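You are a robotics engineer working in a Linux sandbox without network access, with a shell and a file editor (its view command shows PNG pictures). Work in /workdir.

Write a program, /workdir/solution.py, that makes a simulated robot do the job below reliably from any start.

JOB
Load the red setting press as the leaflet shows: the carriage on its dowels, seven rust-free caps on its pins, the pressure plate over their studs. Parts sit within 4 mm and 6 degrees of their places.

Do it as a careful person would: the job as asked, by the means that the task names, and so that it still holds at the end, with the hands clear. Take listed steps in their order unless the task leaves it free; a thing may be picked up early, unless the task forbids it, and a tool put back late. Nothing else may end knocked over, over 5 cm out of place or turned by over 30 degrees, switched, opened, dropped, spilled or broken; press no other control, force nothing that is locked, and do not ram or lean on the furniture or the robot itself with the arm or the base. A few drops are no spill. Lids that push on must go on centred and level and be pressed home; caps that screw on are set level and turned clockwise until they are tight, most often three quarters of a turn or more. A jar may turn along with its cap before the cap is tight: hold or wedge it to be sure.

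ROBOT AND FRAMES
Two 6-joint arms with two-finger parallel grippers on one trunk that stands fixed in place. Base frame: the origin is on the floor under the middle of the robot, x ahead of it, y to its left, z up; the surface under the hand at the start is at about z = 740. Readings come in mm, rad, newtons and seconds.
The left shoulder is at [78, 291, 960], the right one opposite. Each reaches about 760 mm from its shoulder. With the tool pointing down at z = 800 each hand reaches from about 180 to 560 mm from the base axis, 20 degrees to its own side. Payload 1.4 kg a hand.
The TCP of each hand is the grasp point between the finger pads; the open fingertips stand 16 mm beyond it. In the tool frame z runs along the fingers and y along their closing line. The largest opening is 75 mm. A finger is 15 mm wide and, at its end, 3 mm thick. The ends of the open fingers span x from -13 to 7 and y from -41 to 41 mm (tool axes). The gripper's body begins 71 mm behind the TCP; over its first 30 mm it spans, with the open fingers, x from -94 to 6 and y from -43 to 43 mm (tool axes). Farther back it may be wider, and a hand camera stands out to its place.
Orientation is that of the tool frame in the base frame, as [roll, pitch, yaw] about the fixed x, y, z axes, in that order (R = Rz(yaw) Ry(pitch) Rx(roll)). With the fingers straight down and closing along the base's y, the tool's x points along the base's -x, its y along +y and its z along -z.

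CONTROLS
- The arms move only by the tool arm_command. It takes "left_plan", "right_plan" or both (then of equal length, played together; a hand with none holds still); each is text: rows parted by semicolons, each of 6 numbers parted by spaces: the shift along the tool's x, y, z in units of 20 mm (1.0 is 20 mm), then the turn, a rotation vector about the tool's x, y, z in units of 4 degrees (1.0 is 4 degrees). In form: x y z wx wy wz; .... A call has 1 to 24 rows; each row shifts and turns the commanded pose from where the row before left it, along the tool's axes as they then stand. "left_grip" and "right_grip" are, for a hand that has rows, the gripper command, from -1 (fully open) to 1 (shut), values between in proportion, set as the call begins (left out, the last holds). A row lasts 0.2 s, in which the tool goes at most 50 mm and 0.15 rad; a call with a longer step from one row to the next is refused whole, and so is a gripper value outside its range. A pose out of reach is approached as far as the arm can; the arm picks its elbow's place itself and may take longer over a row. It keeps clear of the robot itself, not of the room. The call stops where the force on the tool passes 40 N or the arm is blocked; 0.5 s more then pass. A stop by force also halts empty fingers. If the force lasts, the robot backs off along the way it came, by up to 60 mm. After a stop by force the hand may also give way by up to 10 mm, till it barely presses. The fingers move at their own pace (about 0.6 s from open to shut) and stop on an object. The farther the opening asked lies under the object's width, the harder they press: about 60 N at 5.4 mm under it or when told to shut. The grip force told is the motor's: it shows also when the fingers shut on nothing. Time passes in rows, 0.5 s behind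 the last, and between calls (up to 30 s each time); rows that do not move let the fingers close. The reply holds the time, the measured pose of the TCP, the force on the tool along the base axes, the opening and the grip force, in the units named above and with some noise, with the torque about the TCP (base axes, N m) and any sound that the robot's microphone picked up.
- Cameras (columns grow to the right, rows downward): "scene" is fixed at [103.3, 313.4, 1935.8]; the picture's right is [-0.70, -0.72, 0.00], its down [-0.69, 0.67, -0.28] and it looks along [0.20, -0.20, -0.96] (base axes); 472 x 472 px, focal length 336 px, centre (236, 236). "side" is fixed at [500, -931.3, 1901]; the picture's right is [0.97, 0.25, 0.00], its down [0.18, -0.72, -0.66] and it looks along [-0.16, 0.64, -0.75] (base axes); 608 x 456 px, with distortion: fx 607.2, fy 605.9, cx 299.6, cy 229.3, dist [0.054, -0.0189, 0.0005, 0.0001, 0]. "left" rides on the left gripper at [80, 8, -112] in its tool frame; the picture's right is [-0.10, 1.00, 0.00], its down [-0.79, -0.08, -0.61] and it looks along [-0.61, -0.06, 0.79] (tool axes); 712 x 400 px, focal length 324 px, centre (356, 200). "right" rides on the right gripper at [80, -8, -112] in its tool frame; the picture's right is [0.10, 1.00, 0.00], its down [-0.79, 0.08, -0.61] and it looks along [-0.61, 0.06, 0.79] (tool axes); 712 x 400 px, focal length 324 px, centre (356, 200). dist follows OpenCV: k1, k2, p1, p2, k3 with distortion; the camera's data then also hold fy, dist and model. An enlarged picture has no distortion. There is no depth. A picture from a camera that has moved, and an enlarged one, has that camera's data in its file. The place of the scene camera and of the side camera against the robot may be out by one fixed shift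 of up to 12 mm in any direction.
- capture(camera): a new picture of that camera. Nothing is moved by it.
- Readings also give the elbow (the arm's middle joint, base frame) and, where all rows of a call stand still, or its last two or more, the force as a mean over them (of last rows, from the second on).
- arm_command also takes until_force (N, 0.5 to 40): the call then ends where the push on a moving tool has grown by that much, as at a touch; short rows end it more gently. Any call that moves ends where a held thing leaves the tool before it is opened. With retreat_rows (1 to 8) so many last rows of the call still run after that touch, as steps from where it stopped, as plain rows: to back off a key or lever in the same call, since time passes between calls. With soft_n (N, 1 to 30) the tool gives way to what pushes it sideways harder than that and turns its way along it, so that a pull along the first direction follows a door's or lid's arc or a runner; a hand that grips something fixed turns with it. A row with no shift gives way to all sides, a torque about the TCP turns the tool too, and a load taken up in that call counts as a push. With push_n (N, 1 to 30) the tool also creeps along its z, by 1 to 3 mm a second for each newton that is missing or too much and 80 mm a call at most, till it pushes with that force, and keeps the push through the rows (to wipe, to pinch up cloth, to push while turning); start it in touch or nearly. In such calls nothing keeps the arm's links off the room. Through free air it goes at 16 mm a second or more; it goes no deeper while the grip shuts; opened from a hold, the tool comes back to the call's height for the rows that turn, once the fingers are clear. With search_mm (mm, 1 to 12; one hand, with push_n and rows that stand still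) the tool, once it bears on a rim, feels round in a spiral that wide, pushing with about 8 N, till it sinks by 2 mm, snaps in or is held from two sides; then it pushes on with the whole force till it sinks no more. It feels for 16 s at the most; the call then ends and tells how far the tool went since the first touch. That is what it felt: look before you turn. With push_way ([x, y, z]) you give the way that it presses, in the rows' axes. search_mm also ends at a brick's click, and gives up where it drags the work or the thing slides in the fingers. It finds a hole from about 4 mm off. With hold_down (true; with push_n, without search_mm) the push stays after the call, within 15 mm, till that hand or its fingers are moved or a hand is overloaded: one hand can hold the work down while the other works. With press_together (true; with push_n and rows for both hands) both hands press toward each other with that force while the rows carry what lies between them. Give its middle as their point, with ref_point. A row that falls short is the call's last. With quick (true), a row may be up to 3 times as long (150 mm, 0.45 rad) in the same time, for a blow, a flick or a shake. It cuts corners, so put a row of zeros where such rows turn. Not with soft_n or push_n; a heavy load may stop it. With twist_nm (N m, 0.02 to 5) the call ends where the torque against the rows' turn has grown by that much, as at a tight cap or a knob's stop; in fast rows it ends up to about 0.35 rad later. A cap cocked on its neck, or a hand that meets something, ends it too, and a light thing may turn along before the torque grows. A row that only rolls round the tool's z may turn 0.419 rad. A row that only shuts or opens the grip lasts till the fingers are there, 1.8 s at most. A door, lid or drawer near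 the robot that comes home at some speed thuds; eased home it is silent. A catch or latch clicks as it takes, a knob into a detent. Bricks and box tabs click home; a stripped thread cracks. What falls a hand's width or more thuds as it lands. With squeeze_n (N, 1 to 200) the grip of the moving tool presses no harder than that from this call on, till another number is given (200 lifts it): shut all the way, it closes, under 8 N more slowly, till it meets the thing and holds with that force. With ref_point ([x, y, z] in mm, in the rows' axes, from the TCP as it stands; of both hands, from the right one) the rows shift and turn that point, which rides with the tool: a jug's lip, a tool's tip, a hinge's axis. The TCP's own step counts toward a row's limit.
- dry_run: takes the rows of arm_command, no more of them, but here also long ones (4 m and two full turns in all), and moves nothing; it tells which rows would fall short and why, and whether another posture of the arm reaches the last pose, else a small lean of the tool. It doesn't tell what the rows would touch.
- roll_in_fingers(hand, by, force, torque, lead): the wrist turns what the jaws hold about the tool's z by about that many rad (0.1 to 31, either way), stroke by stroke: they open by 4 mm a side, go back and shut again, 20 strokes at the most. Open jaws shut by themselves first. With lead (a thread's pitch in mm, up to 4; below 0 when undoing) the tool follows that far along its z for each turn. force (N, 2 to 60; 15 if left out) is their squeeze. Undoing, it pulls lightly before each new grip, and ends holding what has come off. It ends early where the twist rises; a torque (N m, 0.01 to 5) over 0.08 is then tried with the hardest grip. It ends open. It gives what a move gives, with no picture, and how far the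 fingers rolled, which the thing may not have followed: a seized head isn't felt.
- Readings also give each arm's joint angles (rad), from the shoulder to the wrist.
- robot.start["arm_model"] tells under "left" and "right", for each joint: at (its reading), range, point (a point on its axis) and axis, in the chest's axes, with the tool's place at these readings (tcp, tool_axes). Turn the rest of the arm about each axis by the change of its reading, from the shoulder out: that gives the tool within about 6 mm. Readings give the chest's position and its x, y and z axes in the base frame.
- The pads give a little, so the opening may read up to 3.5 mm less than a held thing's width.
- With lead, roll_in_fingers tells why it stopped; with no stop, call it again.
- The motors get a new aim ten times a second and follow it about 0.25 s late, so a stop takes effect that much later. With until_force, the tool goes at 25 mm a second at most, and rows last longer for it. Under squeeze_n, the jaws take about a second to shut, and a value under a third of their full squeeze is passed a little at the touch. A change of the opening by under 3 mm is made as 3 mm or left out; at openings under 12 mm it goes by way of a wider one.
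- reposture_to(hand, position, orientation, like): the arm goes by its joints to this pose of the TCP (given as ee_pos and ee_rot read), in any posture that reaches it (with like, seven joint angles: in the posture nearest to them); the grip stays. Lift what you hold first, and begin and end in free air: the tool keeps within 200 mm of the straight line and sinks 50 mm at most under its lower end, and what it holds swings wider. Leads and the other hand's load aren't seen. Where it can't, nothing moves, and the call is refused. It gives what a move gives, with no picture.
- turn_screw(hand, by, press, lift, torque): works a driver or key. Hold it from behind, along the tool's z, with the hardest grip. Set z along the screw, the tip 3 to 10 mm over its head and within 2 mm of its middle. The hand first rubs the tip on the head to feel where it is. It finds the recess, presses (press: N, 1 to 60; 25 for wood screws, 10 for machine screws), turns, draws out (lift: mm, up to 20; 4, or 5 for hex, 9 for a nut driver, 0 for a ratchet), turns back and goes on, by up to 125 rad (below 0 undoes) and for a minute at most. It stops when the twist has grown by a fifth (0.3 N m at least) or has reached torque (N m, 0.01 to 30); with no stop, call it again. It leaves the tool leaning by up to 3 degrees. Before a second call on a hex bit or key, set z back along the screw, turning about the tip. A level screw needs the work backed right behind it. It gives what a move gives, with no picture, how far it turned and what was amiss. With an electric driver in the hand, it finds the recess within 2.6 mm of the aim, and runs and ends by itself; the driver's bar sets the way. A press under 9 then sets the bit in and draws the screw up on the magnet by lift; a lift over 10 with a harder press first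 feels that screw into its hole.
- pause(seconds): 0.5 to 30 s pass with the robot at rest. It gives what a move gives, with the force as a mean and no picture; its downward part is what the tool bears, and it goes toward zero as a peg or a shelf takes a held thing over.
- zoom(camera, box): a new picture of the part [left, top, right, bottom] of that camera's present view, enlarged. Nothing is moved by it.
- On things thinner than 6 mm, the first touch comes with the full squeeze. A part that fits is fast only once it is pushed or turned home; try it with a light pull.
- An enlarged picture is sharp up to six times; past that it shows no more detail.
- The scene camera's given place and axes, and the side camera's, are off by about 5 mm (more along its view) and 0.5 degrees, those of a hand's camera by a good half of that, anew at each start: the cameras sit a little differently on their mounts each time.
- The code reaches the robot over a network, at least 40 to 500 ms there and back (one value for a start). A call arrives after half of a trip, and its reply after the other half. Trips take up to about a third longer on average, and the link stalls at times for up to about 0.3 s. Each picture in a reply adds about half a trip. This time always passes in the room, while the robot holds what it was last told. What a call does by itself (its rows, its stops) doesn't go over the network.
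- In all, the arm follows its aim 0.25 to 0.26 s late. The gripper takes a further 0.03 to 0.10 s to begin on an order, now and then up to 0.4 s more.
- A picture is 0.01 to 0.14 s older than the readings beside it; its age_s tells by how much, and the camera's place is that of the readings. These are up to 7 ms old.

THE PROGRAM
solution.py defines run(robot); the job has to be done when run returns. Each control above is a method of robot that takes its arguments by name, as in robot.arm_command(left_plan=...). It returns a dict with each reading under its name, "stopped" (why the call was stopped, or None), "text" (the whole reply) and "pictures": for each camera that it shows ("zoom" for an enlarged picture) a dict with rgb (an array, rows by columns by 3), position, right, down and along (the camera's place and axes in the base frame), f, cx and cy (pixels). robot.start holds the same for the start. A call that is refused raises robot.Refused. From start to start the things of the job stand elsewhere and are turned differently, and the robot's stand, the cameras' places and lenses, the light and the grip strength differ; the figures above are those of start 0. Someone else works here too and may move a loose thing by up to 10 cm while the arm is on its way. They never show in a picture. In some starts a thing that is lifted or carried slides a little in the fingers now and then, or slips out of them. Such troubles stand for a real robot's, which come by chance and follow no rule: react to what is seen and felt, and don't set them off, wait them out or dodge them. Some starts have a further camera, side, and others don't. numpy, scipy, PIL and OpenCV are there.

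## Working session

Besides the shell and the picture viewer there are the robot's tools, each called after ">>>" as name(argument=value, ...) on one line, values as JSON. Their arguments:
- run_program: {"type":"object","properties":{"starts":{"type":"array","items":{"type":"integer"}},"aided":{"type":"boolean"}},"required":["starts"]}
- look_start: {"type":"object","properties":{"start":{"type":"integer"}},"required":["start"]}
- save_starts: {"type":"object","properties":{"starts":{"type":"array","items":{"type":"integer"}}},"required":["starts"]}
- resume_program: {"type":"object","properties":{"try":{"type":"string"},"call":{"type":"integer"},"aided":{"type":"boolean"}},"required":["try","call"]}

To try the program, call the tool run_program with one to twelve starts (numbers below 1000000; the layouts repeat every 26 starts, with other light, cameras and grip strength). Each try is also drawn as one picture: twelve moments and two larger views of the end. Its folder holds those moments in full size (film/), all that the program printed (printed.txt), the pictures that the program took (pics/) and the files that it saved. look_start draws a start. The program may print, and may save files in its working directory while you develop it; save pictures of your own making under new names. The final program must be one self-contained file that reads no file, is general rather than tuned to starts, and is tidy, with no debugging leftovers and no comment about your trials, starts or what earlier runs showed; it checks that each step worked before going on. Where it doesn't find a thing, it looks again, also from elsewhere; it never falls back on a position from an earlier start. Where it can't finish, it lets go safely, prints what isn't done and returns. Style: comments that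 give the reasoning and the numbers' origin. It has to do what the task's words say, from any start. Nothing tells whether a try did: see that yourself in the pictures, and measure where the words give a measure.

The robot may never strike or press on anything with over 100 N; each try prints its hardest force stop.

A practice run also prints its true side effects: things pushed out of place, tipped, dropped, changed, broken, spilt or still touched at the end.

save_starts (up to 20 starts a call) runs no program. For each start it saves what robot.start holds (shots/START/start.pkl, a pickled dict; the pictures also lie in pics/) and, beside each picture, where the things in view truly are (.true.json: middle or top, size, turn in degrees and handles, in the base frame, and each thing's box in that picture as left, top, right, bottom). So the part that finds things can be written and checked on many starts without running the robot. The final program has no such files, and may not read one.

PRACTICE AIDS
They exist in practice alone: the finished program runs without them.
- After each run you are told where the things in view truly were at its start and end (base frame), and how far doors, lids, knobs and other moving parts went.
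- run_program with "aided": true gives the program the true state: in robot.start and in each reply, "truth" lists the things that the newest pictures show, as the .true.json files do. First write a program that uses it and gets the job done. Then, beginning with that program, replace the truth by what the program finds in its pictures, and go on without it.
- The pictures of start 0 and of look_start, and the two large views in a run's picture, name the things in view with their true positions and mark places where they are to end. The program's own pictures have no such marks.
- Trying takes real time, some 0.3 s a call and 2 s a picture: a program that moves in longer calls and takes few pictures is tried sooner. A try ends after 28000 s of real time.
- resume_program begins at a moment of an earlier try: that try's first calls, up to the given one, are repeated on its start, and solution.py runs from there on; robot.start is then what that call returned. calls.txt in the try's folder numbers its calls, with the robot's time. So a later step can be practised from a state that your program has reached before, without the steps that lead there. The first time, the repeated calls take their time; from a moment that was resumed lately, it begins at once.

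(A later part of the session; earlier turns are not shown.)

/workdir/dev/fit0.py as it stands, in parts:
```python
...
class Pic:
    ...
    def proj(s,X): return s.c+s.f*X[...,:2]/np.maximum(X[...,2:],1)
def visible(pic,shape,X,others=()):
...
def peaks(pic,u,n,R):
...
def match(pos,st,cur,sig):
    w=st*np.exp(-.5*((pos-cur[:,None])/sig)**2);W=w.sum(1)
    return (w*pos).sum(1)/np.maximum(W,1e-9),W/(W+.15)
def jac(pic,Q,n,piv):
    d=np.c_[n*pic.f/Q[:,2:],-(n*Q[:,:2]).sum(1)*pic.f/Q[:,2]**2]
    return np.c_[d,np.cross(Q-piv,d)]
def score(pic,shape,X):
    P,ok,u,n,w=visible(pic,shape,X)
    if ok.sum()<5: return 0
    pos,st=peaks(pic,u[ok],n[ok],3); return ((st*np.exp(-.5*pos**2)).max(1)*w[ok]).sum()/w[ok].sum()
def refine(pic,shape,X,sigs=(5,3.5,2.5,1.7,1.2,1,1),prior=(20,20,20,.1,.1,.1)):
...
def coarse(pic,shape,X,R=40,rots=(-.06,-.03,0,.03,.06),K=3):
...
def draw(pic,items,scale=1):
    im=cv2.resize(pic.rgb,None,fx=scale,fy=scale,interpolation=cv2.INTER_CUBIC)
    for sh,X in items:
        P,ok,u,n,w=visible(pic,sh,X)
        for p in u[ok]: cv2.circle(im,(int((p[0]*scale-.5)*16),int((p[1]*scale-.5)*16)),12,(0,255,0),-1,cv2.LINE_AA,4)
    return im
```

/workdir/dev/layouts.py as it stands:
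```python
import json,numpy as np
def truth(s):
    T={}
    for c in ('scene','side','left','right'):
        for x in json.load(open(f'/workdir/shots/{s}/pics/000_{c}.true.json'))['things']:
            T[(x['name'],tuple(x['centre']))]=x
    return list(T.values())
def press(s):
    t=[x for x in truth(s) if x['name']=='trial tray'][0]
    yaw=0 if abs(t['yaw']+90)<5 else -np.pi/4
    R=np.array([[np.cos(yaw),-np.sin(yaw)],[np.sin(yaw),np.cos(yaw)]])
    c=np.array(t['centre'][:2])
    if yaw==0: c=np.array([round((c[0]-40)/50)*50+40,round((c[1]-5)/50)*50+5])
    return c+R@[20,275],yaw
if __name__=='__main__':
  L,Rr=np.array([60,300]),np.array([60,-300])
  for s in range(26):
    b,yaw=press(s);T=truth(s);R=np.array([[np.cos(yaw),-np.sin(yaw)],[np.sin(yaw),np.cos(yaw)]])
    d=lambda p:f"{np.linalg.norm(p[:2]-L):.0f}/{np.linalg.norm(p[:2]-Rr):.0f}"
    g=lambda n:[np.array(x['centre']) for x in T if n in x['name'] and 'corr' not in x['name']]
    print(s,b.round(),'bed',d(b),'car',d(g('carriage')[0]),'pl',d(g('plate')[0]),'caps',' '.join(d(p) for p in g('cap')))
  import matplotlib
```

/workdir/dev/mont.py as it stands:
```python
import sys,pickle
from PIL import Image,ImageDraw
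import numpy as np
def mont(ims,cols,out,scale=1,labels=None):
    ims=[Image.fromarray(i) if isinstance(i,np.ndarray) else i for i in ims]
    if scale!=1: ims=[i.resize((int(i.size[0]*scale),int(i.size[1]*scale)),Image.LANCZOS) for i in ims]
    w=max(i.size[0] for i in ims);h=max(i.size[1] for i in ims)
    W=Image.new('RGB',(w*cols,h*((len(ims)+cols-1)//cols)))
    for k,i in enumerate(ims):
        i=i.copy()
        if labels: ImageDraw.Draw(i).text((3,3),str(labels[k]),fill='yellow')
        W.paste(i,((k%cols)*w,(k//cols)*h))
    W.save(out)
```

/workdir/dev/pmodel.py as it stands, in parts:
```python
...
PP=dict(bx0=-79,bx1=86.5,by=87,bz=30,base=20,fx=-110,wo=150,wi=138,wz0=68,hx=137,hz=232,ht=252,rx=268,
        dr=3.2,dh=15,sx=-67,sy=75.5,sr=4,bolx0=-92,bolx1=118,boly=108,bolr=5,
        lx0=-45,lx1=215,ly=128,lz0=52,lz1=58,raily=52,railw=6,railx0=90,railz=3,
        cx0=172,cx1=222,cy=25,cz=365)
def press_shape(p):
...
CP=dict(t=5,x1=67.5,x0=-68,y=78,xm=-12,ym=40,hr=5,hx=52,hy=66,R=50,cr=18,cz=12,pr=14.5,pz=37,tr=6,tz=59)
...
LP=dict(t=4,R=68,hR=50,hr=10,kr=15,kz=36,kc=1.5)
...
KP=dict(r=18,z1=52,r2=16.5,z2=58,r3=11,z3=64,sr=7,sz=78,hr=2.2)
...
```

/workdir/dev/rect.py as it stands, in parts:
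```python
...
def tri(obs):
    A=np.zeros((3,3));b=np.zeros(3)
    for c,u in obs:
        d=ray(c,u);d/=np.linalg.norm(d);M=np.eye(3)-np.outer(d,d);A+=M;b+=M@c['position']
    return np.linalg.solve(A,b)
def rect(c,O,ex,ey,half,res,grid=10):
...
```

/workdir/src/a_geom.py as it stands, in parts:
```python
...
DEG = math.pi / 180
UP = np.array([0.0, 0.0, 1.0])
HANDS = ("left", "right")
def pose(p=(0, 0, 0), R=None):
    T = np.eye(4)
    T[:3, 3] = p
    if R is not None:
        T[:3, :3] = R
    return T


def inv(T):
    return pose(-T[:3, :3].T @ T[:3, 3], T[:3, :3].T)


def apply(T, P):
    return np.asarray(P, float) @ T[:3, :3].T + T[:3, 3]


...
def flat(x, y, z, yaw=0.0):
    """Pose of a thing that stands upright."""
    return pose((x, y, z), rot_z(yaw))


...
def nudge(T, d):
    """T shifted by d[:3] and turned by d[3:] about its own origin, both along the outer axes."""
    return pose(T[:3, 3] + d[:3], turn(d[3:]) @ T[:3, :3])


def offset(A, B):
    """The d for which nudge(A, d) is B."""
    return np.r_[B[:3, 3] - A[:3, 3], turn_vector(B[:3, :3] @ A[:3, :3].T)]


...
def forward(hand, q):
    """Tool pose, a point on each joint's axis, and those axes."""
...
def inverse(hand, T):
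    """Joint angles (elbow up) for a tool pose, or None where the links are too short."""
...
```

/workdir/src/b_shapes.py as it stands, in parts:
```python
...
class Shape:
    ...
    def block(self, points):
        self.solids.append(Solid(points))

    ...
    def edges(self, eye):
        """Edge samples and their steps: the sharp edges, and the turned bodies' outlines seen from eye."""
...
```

View /tmp/a.png

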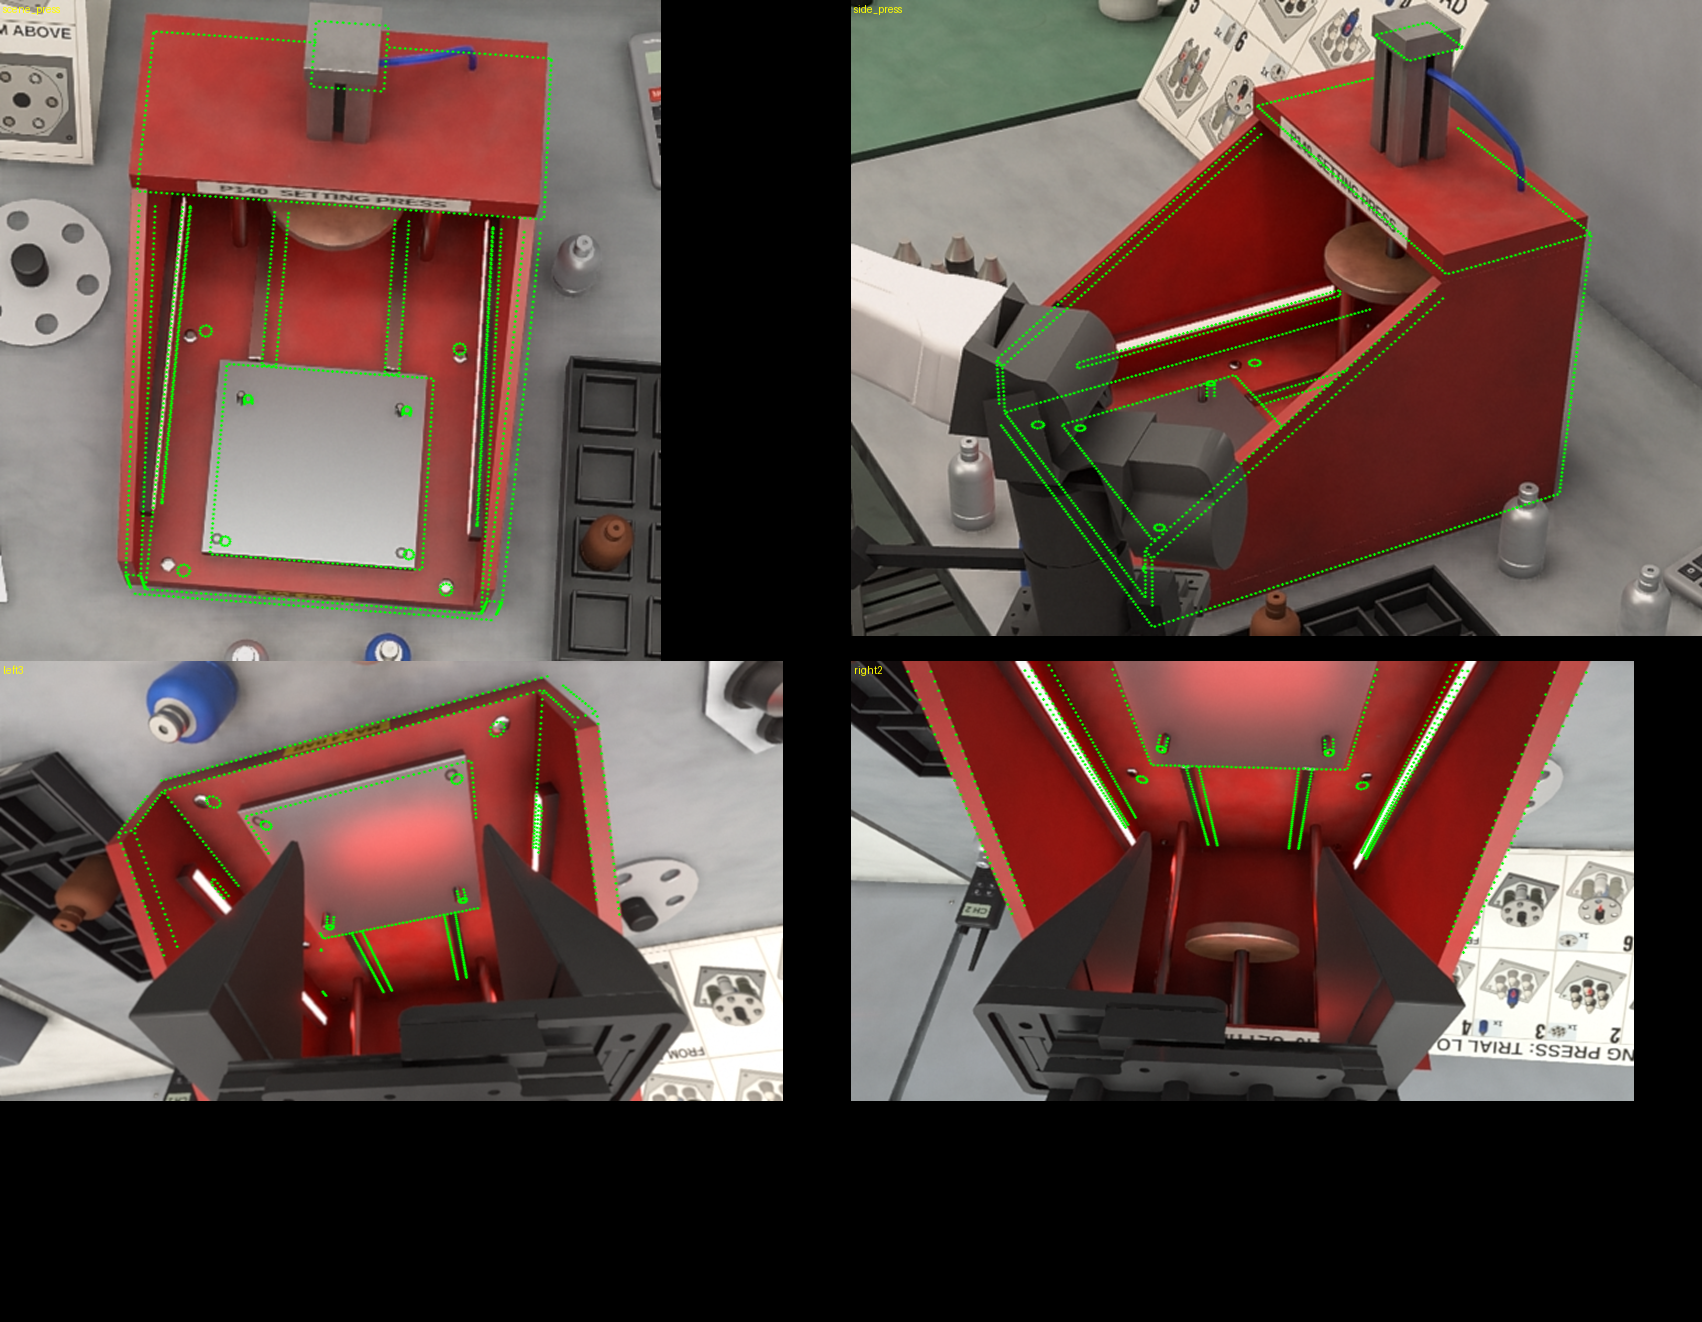

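```bash
cd /workdir; cat > /tmp/t.py <<'E'
exec(open('dev/fit0.py').read())
from scipy.optimize import least_squares
g=pickle.load(open('runs/008_start6/geo.pkl','rb'));b,yaw=press(6);T=flat(*b,740,yaw)
obs={'scene_press':((0,0),1.4,[('bx1,by,bz',220,360),('bx1,-by,bz',427,374),('bx0,-by,bz',415,568),('bx0,by,bz',202,551),('52,66,bz',241,401),('52,-66,bz',400,413),('sx,sy,bz',217,538),('sx,-sy,bz',401,552),('bolx0,boly,base',168,565),('bolx0,-boly,base',446,588),('bolx1,boly,base',190,335),('bolx1,-boly,base',460,357),('rx,wo,ht',146,14),('rx,-wo,ht',548,43),('hx,-wo,ht',537,204),('hx,wo,ht',129,175),('fx,wo,wz0',118,562),('fx,wi,wz0',133,563),('fx,-wi,wz0',481,587),('fx,-wo,wz0',497,588),('lx0,-ly,lz1',470,533),('cx0,cy,cz',304,66),('cx0,-cy,cz',379,71),('cx1,-cy,cz',383,5)]),
'side_press':((851,0),1.4,[('hx,wo,ht',1254,87),('hx,-wo,ht',1446,254),('rx,-wo,ht',1587,216),('rx,-wo,0',1559,493),('52,66,bz',1203,400),('bolx1,boly,base',1235,365),('hx,-wo,hz',1445,276),('cx0,cy,cz',1372,16),('cx0,-cy,cz',1406,40),('cx1,-cy,cz',1461,29),('lx1,ly,lz1',1332,285)]),
'left3':((0,661),1.1,[('bx0,-by,bz',240,811),('bx0,by,bz',466,758),('bx1,-by,bz',319,938),('bx1,by,bz',481,908),('sx,-sy,bz',258,821),('sx,sy,bz',451,774),('bolx0,-boly,base',202,801),('bolx0,boly,base',501,723),('fx,-wo,wz0',107,845),('fx,-wi,wz0',122,840),('fx,wi,wz0',580,729),('fx,wo,wz0',599,726),('fx,-wi,base',163,794),('fx,wi,base',542,694),('fx,-wo,0',163,780),('fx,wo,0',545,678),('lx0,-ly,lz1',193,874),('lx0,-ly,lz0',199,869),('lx0,ly,lz0',537,793),('lx0,ly,lz1',541,797),('52,-66,bz',329,915),('52,66,bz',460,890)]),
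'right2':((851,661),1.1,[('bx1,-by,bz',1126,765),('bx1,by,bz',1348,769),('52,-66,bz',1164,737),('52,66,bz',1329,739),('bolx1,-boly,base',1132,772),('bolx1,boly,base',1366,777),('lx1,ly,lz0',1355,862),('lx1,ly,lz1',1361,868)])}
keys=list(PP);pics={k:Pic(g[k]) for k in obs}
def res(v):
    p=dict(zip(keys,v));r=list((v[:len(keys)]-list(PP.values()))*.02)
    for i,(k,(o,s,pts)) in enumerate(obs.items()):
        d=v[len(keys)+6*i:][:6];C=nudge(pics[k].C,d);r+=list(d/[10,10,10,.05,.05,.05])
        for e,a,b in pts: r+=list(pics[k].proj(apply(inv(C)@T,eval(e,{},p)))-(np.array([a,b])-o+.5)/s)
    return np.array(r)
s=least_squares(res,np.r_[list(PP.values()),np.zeros(24)],loss='soft_l1')
p={k:round(float(v),1) for k,v in zip(keys,s.x)};print(p,np.abs(s.fun).mean());print(s.x[len(keys):].reshape(4,6)*[1,1,1,57,57,57])
pickle.dump(p,open('/tmp/pp.pkl','wb'))
E
python3 /tmp/t.py
cat > dev/ba.py <<'E'
exec(open('/workdir/dev/fit0.py').read())
def ba(fn,p,views,sigs,fixed=(),prior=(20,20,20,.1,.1,.1)):
    """views: list of [pic,X]; refines the free dims and the poses"""
    keys=[k for k in p if k not in fixed];p=dict(p)
    for sig in sigs:
        sh=fn(p);alt=[]
        for k in keys:
            for e in (1e-3,-1e-3):
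                a=fn({**p,k:p[k]+e})
                if len(a.points)==len(sh.points): break
            alt.append((a,e))
        H=np.eye(len(keys))*.05;b=np.zeros(len(keys))
        for v in views:
            pic=v[0];X=v[1]=refine(pic,sh,v[1],(sig,),prior)
            P,ok,u,n,w=visible(pic,sh,X);eye=inv(X)[:3,3]
            if ok.sum()<20: continue
            D=[]
            for a,e in alt:
                Pa=a.edges(eye)[0]
                D.append(((pic.proj(apply(X,Pa))-u)*n).sum(1)[ok]/e if len(Pa)==len(P) else np.zeros(ok.sum()))
            D=np.array(D).T;P,u,n,w=P[ok],u[ok],n[ok],w[ok]
            pos,st=peaks(pic,u,n,int(3*sig)+1);r,m=match(pos,st,np.zeros(len(P)),sig);ww=m*w
            J=jac(pic,apply(X,P),n,X[:3,3]);A=np.linalg.inv(J.T@(J*ww[:,None])+np.diag(1/np.array(prior)**2.));B=D.T@(J*ww[:,None])
            H+=D.T@(D*ww[:,None])-B@A@B.T;b+=D.T@(ww*r)-B@A@(J.T@(ww*r))
        d=np.linalg.solve(H,b)
        for k,x in zip(keys,d): p[k]=round(p[k]+float(x),2)
    sh=fn(p);print(p);print('scores',np.array([score(v[0],sh,v[1]) for v in views]))
    return p
E
cat > /tmp/t2.py <<'E'
exec(open('dev/ba.py').read())
p=pickle.load(open('/tmp/pp.pkl','rb'));p.update(raily=58);sh=press_shape(p);V=[]
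for s in (6,3,13):
    g=pickle.load(open(f'runs/008_start{s}/geo.pkl','rb'));b,yaw=press(s);T=flat(*b,740,yaw)
    for k in g:
        if k[:4] in('left','righ') or k.endswith(('press','bed')):
            pic=Pic(g[k]);V.append([pic,coarse(pic,sh,inv(pic.C)@T,K=2),s,k,T,g[k].get('T')])
V=[v for v in V if score(v[0],sh,v[1])>.33];print(len(V))
p=ba(press_shape,p,V,(3,2.5,2,2,1.5,1.5,1.2,1.2,1,1,1))
pickle.dump((p,[v[1:] for v in V]),open('/tmp/pp2.pkl','wb'));sh=press_shape(p)
ims=[draw(v[0],[(sh,v[1])]) for v in V if (v[2],v[3]) in[(6,'scene_bed'),(6,'left3'),(3,'right2'),(13,'left5')]]
mont(ims,2,'/tmp/a.png')
E
time python3 /tmp/t2.py
```

```text
{'bx0': -79.2, 'bx1': 86.0, 'by': 87.2, 'bz': 33.9, 'base': 23.7, 'fx': -104.4, 'wo': 149.8, 'wi': 139.4, 'wz0': 83.4, 'hx': 142.5, 'hz': 250.6, 'ht': 268.9, 'rx': 271.5, 'dr': 3.2, 'dh': 15.0, 'sx': -68.3, 'sy': 75.7, 'sr': 4.0, 'bolx0': -91.6, 'bolx1': 108.9, 'boly': 114.0, 'bolr': 5.0, 'lx0': -56.0, 'lx1': 214.1, 'ly': 127.4, 'lz0': 61.0, 'lz1': 67.8, 'raily': 52.0, 'railw': 6.0, 'railx0': 90.0, 'railz': 3.0, 'cx0': 178.8, 'cx1': 228.4, 'cy': 25.2, 'cz': 382.0} 0.6179585856139145
[[  9.96  -2.06   5.37  -0.16   0.43   0.07]
 [  1.42   0.66  -4.2    0.42   0.32  -0.5 ]
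 [  9.48  -1.76  -2.67   0.96   1.26   2.46]
 [  1.64  -2.09 -11.17  -0.25   0.95  -1.11]]
94
{'bx0': -80.2, 'bx1': 88.14, 'by': 88.12, 'bz': 33.65, 'base': 22.01, 'fx': -105.59, 'wo': 151.39, 'wi': 139.47, 'wz0': 84.98, 'hx': 141.69, 'hz': 250.89, 'ht': 276.13, 'rx': 273.2, 'dr': 2.07, 'dh': 17.69, 'sx': -68.27, 'sy': 76.82, 'sr': 2.26, 'bolx0': -90.41, 'bolx1': 113.03, 'boly': 116.12, 'bolr': 5.11, 'lx0': -56.01, 'lx1': 218.57, 'ly': 128.37, 'lz0': 61.32, 'lz1': 71.77, 'raily': 58.17, 'railw': 6.12, 'railx0': 93.9, 'railz': 7.15, 'cx0': 177.38, 'cx1': 228.03, 'cy': 25.28, 'cz': 390.36}
scores [0.69 0.76 0.61 0.77 0.76 0.8  0.77 0.78 0.75 0.75 0.71 0.77 0.74 0.77 0.77 0.42 0.81 0.78 0.78 0.82 0.47 0.73 0.82 0.79 0.77 0.81 0.74 0.8  0.81 0.78 0.72 0.82 0.77
 0.87 0.8  0.85 0.8  0.79 0.8  0.81 0.81 0.81 0.8  0.85 0.8  0.84 0.84 0.85 0.77 0.84 0.83 0.81 0.74 0.8  0.84 0.83 0.87 0.84 0.74 0.83 0.78 0.83 0.76 0.86 0.83 0.84
 0.78 0.82 0.82 0.82 0.86 0.87 0.83 0.85 0.85 0.8  0.81 0.84 0.82 0.84 0.79 0.81 0.8  0.85 0.36 0.74 0.81 0.8  0.76 0.82 0.78 0.82 0.83 0.8 ]
real	0m48.496s
user	1m23.259s
sys	0m1.327s
```

View /tmp/a.png

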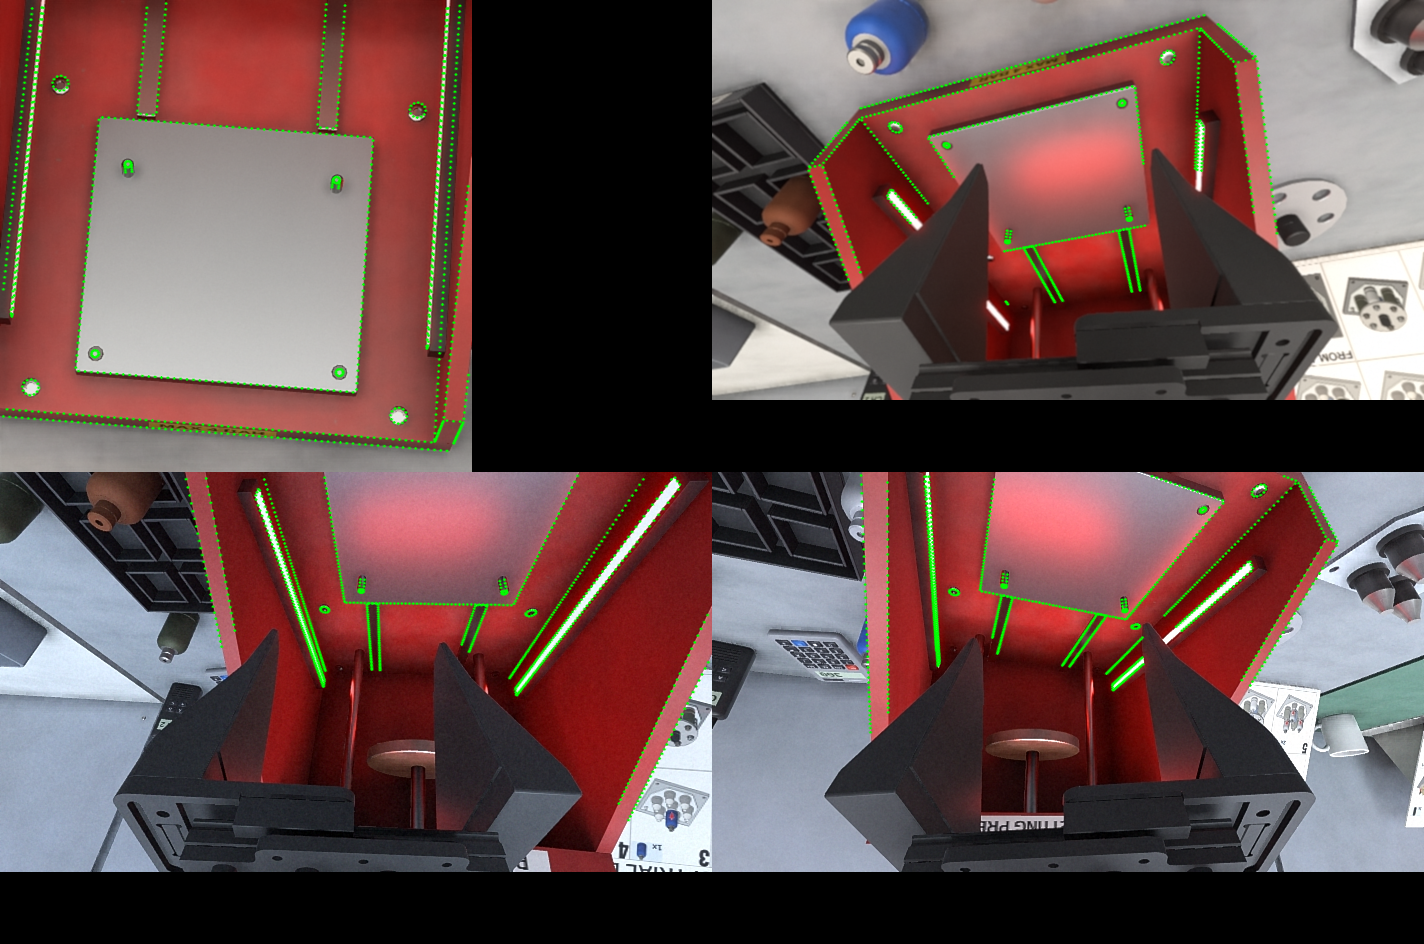

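```bash
cd /workdir; cat > /tmp/t2.py <<'E'
exec(open('dev/ba.py').read())
G={s:pickle.load(open(f'runs/008_start{s}/geo.pkl','rb')) for s in(6,3,13)}
G[0]=pickle.load(open('runs/005_start0/geo.pkl','rb'))
for k,c in G[0].items():
    if 'r' in c:
        h='right' if k[:3]=='cap' else 'left';r=c['r'];c['T']=pose(r[h+'_ee_pos'],Rotation.from_euler('xyz',r[h+'_ee_rot']).as_matrix());c['gap']=75
def obj(s,name,dy,near=None):
    t=[x for x in truth(s) if name in x['name']]
    if near: t.sort(key=lambda x:np.hypot(*(np.array(x['centre'][:2])-near)))
    t=t[0];return flat(*t['centre'][:2],740,(t['yaw']+dy)*DEG)
ims=[]
def do(fn,p,lst,fixed,show,**k):
    V=[];sh=fn(p)
    for s,n,T in lst:
        pic=Pic(G[s][n]);V.append([pic,coarse(pic,sh,inv(pic.C)@T,R=75,K=2)])
    p=ba(fn,p,V,(4,3,2.5,2,2,1.5,1.5,1.2,1.2,1,1,1),fixed,**k);sh=fn(p)
    for i in show: ims.append(draw(V[i][0],[(sh,V[i][1])]))
L=[(s,n,obj(s,'carr',90)) for s in(6,3,13,0) for n in('scene_car','side_car','carA','carB','carBz','car1','car2') if n in G[s]]
do(carriage_shape,CP,L,('R',),(0,4))
L=[(s,n,obj(s,'plate',90)) for s in(6,3,13,0) for n in('scene_plate','side_plate','pl1') if n in G[s]]
do(plate_shape,LP,L,('hR',),(-1,))
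L=[(6,'capB',obj(6,'blue',0)),(6,'capBz',obj(6,'blue',0)),(0,'cap1',obj(0,'blue',0)),(0,'cap1',obj(0,'olive',0,(262,-403))),(0,'side_cap',obj(0,'blue',0)),(0,'side_tray',obj(0,'blue',0))]
do(cap_shape,KP,L,('r',),(1,),prior=(20,20,20,.02,.02,.02))
mont(ims,2,'/tmp/a.png')
E
python3 /tmp/t2.py
cat > /tmp/t3.py <<'E'
exec(open('dev/fit0.py').read())
p,V=pickle.load(open('/tmp/pp2.pkl','rb'))
for X,s,k,T,Th in V:
    if s==13 and k[:4] in('left','righ','scen','side'):
        c=pickle.load(open(f'runs/008_start{s}/geo.pkl','rb'))[k];pic=Pic(c);C=T@inv(X)
        if Th is None: print(k,offset(pic.C,C)*[1,1,1,57.3,57.3,57.3]);continue
        Tt=C@inv(pic.C)@Th;d=offset(Th,Tt)
        print(f'{k:8}',d*[1,1,1,57.3,57.3,57.3],'tool',d[3:]@Th[:3,:3]*57.3,'q',(inverse(c['hand'],Th)/DEG).round(),c['force'])
E
python3 /tmp/t3.py
```

```text
{'t': 4.76, 'x1': 68.15, 'x0': -68.06, 'y': 78.12, 'xm': -12.0, 'ym': 40.07, 'hr': 4.86, 'hx': 52.08, 'hy': 65.93, 'R': 50, 'cr': 17.88, 'cz': 12.69, 'pr': 13.7, 'pz': 37.52, 'tr': 5.42, 'tz': 58.67}
scores [0.79 0.14 0.78 0.76 0.7  0.81 0.81 0.83 0.84 0.62 0.87 0.81 0.7  0.82 0.8 ]
{'t': 6.75, 'R': 67.75, 'hR': 50, 'hr': 9.69, 'kr': 14.77, 'kz': 36.32, 'kc': 1.18}
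scores [0.9  0.14 0.91 0.11 0.91 0.16 0.92 0.43 0.9 ]
{'r': 18, 'z1': 50.7, 'r2': 15.59, 'z2': 57.43, 'r3': 10.15, 'z3': 61.59, 'sr': 7.12, 'sz': 76.37, 'hr': 1.25}
scores [0.79 0.67 0.86 0.87 0.84 0.85]
scene_bed [-9.87  5.85 14.07  0.18 -0.44 -0.5 ]
side_bed [ 5.92 -7.18 12.89  0.18  0.15 -0.36]
scene_press [ 0.78  0.21 20.63  0.46  0.08 -0.55]
side_press [ 6.48 -6.38 13.02  0.12  0.18 -0.36]
left0    [ 1.69  2.51  1.2  -2.11  0.84  3.48] tool [ 0.57  2.01 -3.59] q [-35.  42.  61.  74.   8. -75.] [-2.2, 0.9, -0.7]
left1    [ 3.2   4.96  0.05 -2.65  1.43  2.15] tool [ 1.31 -0.09 -3.46] q [-40.  30.  84.  33.   5.  -9.] [0.4, -0.8, -0.2]
left2    [ 2.04  3.59 -0.34 -2.78  1.33  2.13] tool [ 1.69  0.17 -3.34] q [-39.  29.  79.  45.   8. -15.] [-0.4, -0.2, -0.3]
left3    [ 2.38  3.69 -0.49 -2.54  1.52  2.33] tool [ 1.51 -0.   -3.45] q [-43.  29.  76.  48.   6. -11.] [-0.6, -0.4, -0.7]
left4    [ 0.6   2.02  0.59 -2.19  1.13  3.49] tool [ 0.32  2.17 -3.66] q [-45.  29.  71.  77.  14. -78.] [0.8, -0.7, -0.2]
left5    [ 1.13  2.35 -2.66 -2.4   1.27  3.19] tool [ 0.1   2.01 -3.68] q [-55.  47.  47.  78.  27. -72.] [-1.0, 1.9, -1.3]
left6    [ 0.7   2.08 -3.76 -2.53  1.09  3.19] tool [-0.29  2.14 -3.62] q [-54.  43.  54.  77.  33. -80.] [1.2, -1.0, 0.5]
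left7    [ 0.91  2.77 -0.5  -2.28  1.48  2.82] tool [ 1.39  1.21 -3.46] q [-48.  32.  67.  67.  13. -40.] [-0.1, -0.1, 0.3]
left8    [ 0.12  3.23 -2.58 -2.53  1.01  3.48] tool [-0.26  2.1  -3.88] q [-54.  27.  74.  74.  30. -82.] [1.2, -0.8, 0.8]
left9    [ 2.51  3.51 -0.66 -2.66  1.43  2.17] tool [ 1.63  0.14 -3.34] q [-44.  40.  58.  55.   9. -16.] [-2.6, 1.4, -1.2]
left10   [ 1.65  4.   -0.5  -2.13  1.07  3.1 ] tool [ 1.87  0.64 -3.37] q [-44.  32.  78.  63.   4. -32.] [1.5, -1.1, -0.5]
left11   [ 3.17  3.74 -1.04 -2.42  1.64  2.79] tool [ 1.32  1.17 -3.64] q [-49.  42.  55.  64.  15. -36.] [0.4, 0.7, 0.9]
left12   [ 1.82  1.84 -0.98 -2.73  1.13  2.68] tool [ 0.94  1.63 -3.51] q [-45.  45.  47.  72.  22. -53.] [-1.4, 0.7, -0.6]
left13   [ 1.55  2.19  0.65 -1.8   1.    3.55] tool [ 0.24  2.   -3.57] q [-40.  44.  58.  77.   5. -85.] [1.2, -1.1, 0.0]
right0   [  3.36 -13.9   -5.19   0.63   4.58  -3.55] tool [-0.86  3.95  4.2 ] q [ 38.  16. 100.  41.  -5.  13.] [-0.5, 0.0, -0.7]
right1   [  4.55 -15.26  -3.27   0.16   4.4   -3.93] tool [-0.34  4.2   4.13] q [43. 25. 84. 59. -6. 27.] [-0.9, -1.2, -0.4]
right2   [  4.41 -11.5   -0.9    0.27   3.93  -4.34] tool [1.61 3.79 4.17] q [34. 33. 76. 66. -6. 53.] [-1.9, -0.9, -0.9]
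right3   [  4.81 -14.69  -7.34   0.31   4.71  -3.28] tool [-0.54  4.17  3.92] q [43. 21. 84. 51. -8. 17.] [1.0, 1.1, 1.2]
right4   [-17.49 -16.78   5.66   0.25   8.57  -3.79] tool [5.29 7.3  2.54] q [ 45.  27.  84.  65. -15.  77.] [-1.4, -0.4, -0.2]
right5   [  4.14 -12.03  -6.2    1.06   3.41  -3.5 ] tool [2.07 3.53 2.88] q [ 37.  34.  73.  59. -25.  59.] [-1.2, -0.3, -0.7]
right6   [  5.76 -14.4   -4.51  -0.4    4.4   -4.04] tool [0.21 4.32 4.13] q [45. 42. 56. 68. -8. 26.] [-1.2, -0.2, -0.3]
right7   [  6.16 -14.15  -6.85   0.3    3.24  -3.86] tool [3.13 3.06 2.5 ] q [ 48.  26.  77.  67. -33.  71.] [0.5, -0.2, -1.0]
right8   [  4.2  -12.55  -3.89   0.79   4.62  -4.06] tool [-3.18  2.9   4.46] q [34. 38. 63. 72.  1. -8.] [-0.5, 0.1, -0.9]
right9   [  4.63 -15.02  -5.88  -0.45   4.7   -3.56] tool [-0.82  4.23  4.05] q [47. 35. 73. 54. -5. 14.] [0.6, -0.7, -0.8]
right10  [  5.73 -10.39  -0.09  -0.27   3.96  -4.63] tool [2.75 3.14 4.45] q [34. 41. 59. 78. -4. 67.] [-0.6, -0.5, 0.1]
right11  [  4.95 -13.73  -8.07   0.86   4.43  -3.18] tool [0.18 4.23 3.54] q [ 39.  24.  83.  48. -14.  27.] [1.5, 1.2, 0.5]
right12  [  5.03 -14.75  -4.78  -0.74   4.43  -3.84] tool [-0.01  4.33  4.02] q [50. 31. 74. 60. -7. 24.] [-1.6, -0.7, -0.4]
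right13  [  3.63 -12.67  -3.16   0.68   4.47  -4.  ] tool [-0.6   4.13  4.37] q [33. 31. 80. 53. -5. 16.] [-0.9, -0.6, -0.3]
```

View /tmp/a.png

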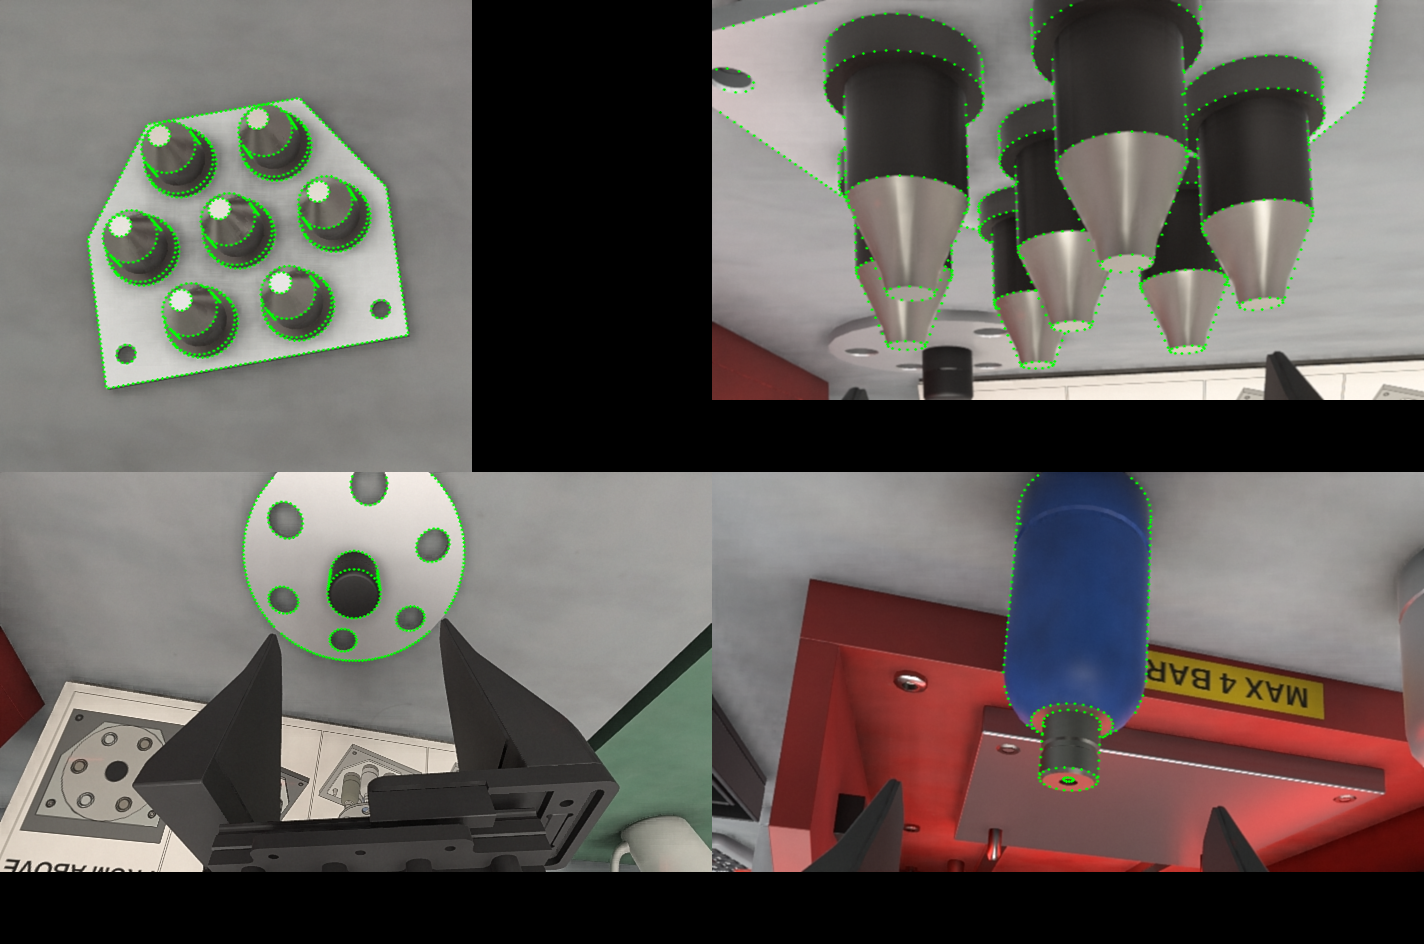

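```bash
cd /workdir; cat > /tmp/t3.py <<'E'
exec(open('dev/fit0.py').read())
p,V=pickle.load(open('/tmp/pp2.pkl','rb'));sh=press_shape(p)
G={s:pickle.load(open(f'runs/008_start{s}/geo.pkl','rb')) for s in(6,3,13)}
def J(h,q):
    T,P,A=forward(h,q);return np.c_[np.cross(A,T[:3,3]-P),A].T,T
for mode in ('joint','joint+tool','joint+tool+sag','all+backlash'):
  print(mode)
  for s in G:
    for h in HANDS:
        A=[];b=[];qp=None
        for X,s_,k,T,Th in V:
            if s_!=s or not k.startswith(h): continue
            c=G[s][k];pic=Pic(c);q=inverse(h,Th);dq=np.zeros(6) if qp is None else np.sign(q-qp);qp=q
            if score(pic,sh,X)<.65: continue
            d=offset(Th,T@inv(X)@inv(pic.C)@Th);Jq,_=J(h,q);R=Th[:3,:3]
            cols=[Jq*.04,np.eye(6)[:,:2]*3]
            if mode!='joint': cols.append(np.block([[R*3,np.zeros((3,3))],[np.zeros((3,3)),R*.005]]))
            if mode in('joint+tool+sag','all+backlash'):
                _,P,Ax=forward(h,q);com=Th[:3,3]-R[:,2]*140-R[:,0]*44
                tq=np.array([np.cross(com-P[j],-UP)@Ax[j] for j in range(6)])/400
                cols.append(Jq*tq*.03)
            if mode=='all+backlash': cols.append(Jq*dq*.003)
            A.append(np.hstack(cols));b.append(d)
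        W=np.array([1,1,1,200,200,200])/.5
        A=np.array(A);b=np.array(b);Aw=(A*W[:,None]).reshape(-1,A.shape[2]);bw=(b*W).ravel()
        x=np.linalg.solve(Aw.T@Aw+np.eye(A.shape[2]),Aw.T@bw);r=b-A@x
        print(' ',s,h[0],'rms',np.sqrt((r**2).mean(0))*[1,1,1,57.3,57.3,57.3],'off',x[:6]*.04*57.3,x[6:8]*3, x[8:] if mode=='joint+tool' else x[14:])
E
python3 /tmp/t3.py
```

```text
joint
  6 l rms [0.75 0.94 0.65 0.13 0.08 0.19] off [-0.05  0.26  0.15  1.15  0.35 -2.24] [10.54  3.16] []
  6 r rms [1.63 4.41 1.69 0.2  0.23 0.19] off [-1.2  -0.85  1.09  2.1   1.02  0.59] [3.53 5.03] []
  3 l rms [1.79 0.84 0.78 0.18 0.11 0.14] off [ 0.37 -0.26  0.16  1.78 -0.16  1.59] [10.65 -4.49] []
  3 r rms [1.35 3.21 0.81 0.35 0.16 0.14] off [-0.17  0.48 -0.7   2.47 -0.8  -1.82] [ 6.   -0.82] []
  13 l rms [1.12 1.13 0.57 0.1  0.09 0.15] off [ 1.53  0.29 -0.35 -0.3  -2.22 -2.04] [-4.16  2.05] []
  13 r rms [0.95 1.02 0.83 0.26 0.1  0.14] off [-1.22  0.19  0.34  3.09  2.23  3.35] [14.41 -4.4 ] []
joint+tool
  6 l rms [0.59 0.84 0.61 0.14 0.08 0.19] off [-0.25  0.27  0.44  0.86  0.34 -2.38] [10.37  3.96] [-0.5   0.39 -0.29 -0.31 -0.08 -0.16]
  6 r rms [0.64 0.64 0.84 0.18 0.09 0.19] off [-0.8   0.73 -0.26  2.06  0.7   0.95] [12.16  1.06] [ 2.58  0.8  -3.56 -0.8  -0.33 -0.01]
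  3 l rms [0.56 0.65 0.53 0.17 0.11 0.13] off [ 0.42  0.36  0.34  1.07 -0.26  1.62] [ 9.39 -1.5 ] [-0.32 -0.71 -1.76 -0.1  -0.32  0.14]
  3 r rms [0.62 1.36 1.03 0.34 0.14 0.14] off [-0.14  1.22 -1.16  2.32 -0.79 -1.73] [10.26 -1.42] [ 1.62 -0.35 -1.78 -0.22 -0.51 -0.07]
  13 l rms [0.43 0.61 0.52 0.08 0.1  0.14] off [ 0.86 -0.1   0.68 -0.98 -2.32 -2.59] [1.63 2.58] [ 0.09  1.15 -0.66 -1.3  -0.29 -0.23]
  13 r rms [0.5  0.76 0.81 0.24 0.1  0.14] off [-1.06  0.7   0.23  2.85  2.31  3.47] [15.47 -4.78] [ 0.14 -0.53 -1.13  0.16 -0.65  0.23]
joint+tool+sag
  6 l rms [0.55 0.87 0.58 0.13 0.07 0.19] off [-0.29  0.86 -0.82  1.04  0.28 -2.41] [9.98 4.68] [ 0.   -0.18  0.69 -0.01 -0.23  0.  ]
  6 r rms [0.63 0.61 0.73 0.17 0.09 0.2 ] off [-0.8   0.79  1.14  1.94  0.63  0.95] [12.48  1.38] [ 0.   -0.04 -1.06  0.48 -0.25 -0.  ]
  3 l rms [0.55 0.67 0.5  0.16 0.1  0.13] off [ 0.44 -0.16 -0.11  1.12 -0.34  1.64] [ 9.5  -1.77] [ 0.    0.24  0.37  0.48  0.27 -0.  ]
  3 r rms [0.64 1.4  1.01 0.31 0.1  0.14] off [-0.04  1.53 -1.34  2.47 -0.74 -1.63] [10.62 -1.96] [ 0.   -0.11 -0.14  1.52  0.09 -0.  ]
  13 l rms [0.45 0.52 0.48 0.08 0.1  0.15] off [ 0.87 -0.93  1.61 -1.09 -2.25 -2.59] [2.2  2.06] [ 0.    0.34 -0.49 -0.15  0.47 -0.  ]
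  13 r rms [0.45 0.73 0.79 0.21 0.1  0.14] off [-1.03  0.42 -0.68  2.98  2.39  3.5 ] [15.29 -4.91] [ 0.    0.18  0.53  1.3  -0.34  0.  ]
all+backlash
  6 l rms [0.52 0.74 0.42 0.13 0.09 0.17] off [-0.1   0.58 -1.04  1.26  0.24 -2.25] [7.84 4.52] [ 0.    0.22  0.29 -0.02 -0.37  0.   -0.33 -0.23  0.2  -0.3  -0.46  0.05]
  6 r rms [0.59 0.59 0.7  0.15 0.09 0.19] off [-0.89  1.21  0.28  2.42  0.71  0.87] [11.35  1.15] [ 0.   -0.03 -1.08  1.08 -0.24  0.    0.03  0.42  0.77 -0.3  -0.22  0.33]
  3 l rms [0.53 0.51 0.49 0.16 0.1  0.11] off [ 0.4   0.51 -1.    1.26 -0.29  1.62] [ 9.24 -1.63] [ 0.   -0.04  0.91  0.27  0.27  0.   -0.31  0.53  0.37  0.25 -0.09  0.16]
  3 r rms [0.68 1.33 0.99 0.31 0.11 0.12] off [-0.04  1.99 -1.85  2.52 -0.75 -1.65] [ 9.62 -2.73] [ 0.   -0.21 -0.02  1.43 -0.17 -0.   -0.4  -0.04  0.08  0.    0.03 -0.15]
  13 l rms [0.41 0.47 0.45 0.08 0.09 0.11] off [ 0.92 -0.75  1.24 -0.98 -2.28 -2.56] [1.68 2.08] [ 0.    0.3  -0.36  0.01  0.21 -0.   -0.33  0.05  0.18  0.1  -0.28  0.11]
  13 r rms [0.48 0.73 0.79 0.21 0.09 0.14] off [-1.06  0.62 -0.94  2.99  2.4   3.47] [14.76 -5.03] [ 0.    0.13  0.65  1.35 -0.31  0.   -0.08  0.13  0.18  0.18  0.01 -0.05]
```

```bash
cd /workdir; cat > /tmp/t.py <<'E'
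exec(open('dev/fit0.py').read())
import rect as RC
E
sed -i 's/^import rect.*/sys.path.insert(0,"dev");import rect as RC/' /tmp/t.py; cat >> /tmp/t.py <<'E'
S={s:pickle.load(open(f'shots/{s}/start.pkl','rb'))['pictures'] for s in range(26)}
def cam(s,pf):
    c=dict(S[s]['scene'])
    if pf: b,_=press(s);c['position']=c['position']-[b[0]+10,b[1],740]
    return c
for n,o in [('slabFL',[(6,52,333),(3,77,287),(1,168,348),(16,211,89),(23,298,151)]),('slabBL',[(6,48,432),(3,43,410),(1,166,447)]),('slabFR',[(6,387,353),(3,423,335),(19,54,195)])]:
    print(n,RC.tri([(cam(s,0),np.array([u,v])) for s,u,v in o]))
for n,o in [('TL',[(3,31,22),(6,26,34),(1,55,90),(8,15,97),(11,70,6)]),('TR',[(3,194,42),(6,177,43),(1,209,75),(8,155,81),(11,209,70),(9,289,69)]),('BR',[(3,191,142),(6,179,133),(1,214,161),(8,171,158),(11,190,158),(9,243,157)]),('BL',[(3,49,126),(6,38,122),(1,83,178),(8,52,179),(11,72,107),(9,146,91)])]:
    print(n,RC.tri([(cam(s,1),np.array([u,v])) for s,u,v in o]))
ims=[]
for s in (6,19):
    ims.append(RC.rect(cam(s,1),[50,-50,0],[0,-1,0],[1,0,0],750,2.2,grid=100))
mont(ims,2,'/tmp/a.png')
g=pickle.load(open('runs/007_start23/geo.pkl','rb'));g2=pickle.load(open('runs/008_start6/geo.pkl','rb'))
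a=[cv2.resize((255*(g[k]['rgb'][120:330,200:520]/255.)**.6).astype(np.uint8),None,fx=2.2,fy=2.2,interpolation=cv2.INTER_CUBIC) for k in('tophand','g0.4')]
mont(a,2,'/tmp/b.png')
E
python3 /tmp/t.py
```

```text
slabFL [ 179.91  387.61 1028.81]
slabBL [-69.07 413.33 912.65]
slabFR [ 186.99 -365.03 1045.26]
TL [333.86 597.9  320.18]
TR [341.71 198.69 307.92]
BR [149.67 185.63 176.11]
BL [189.32 612.97  55.85]
```

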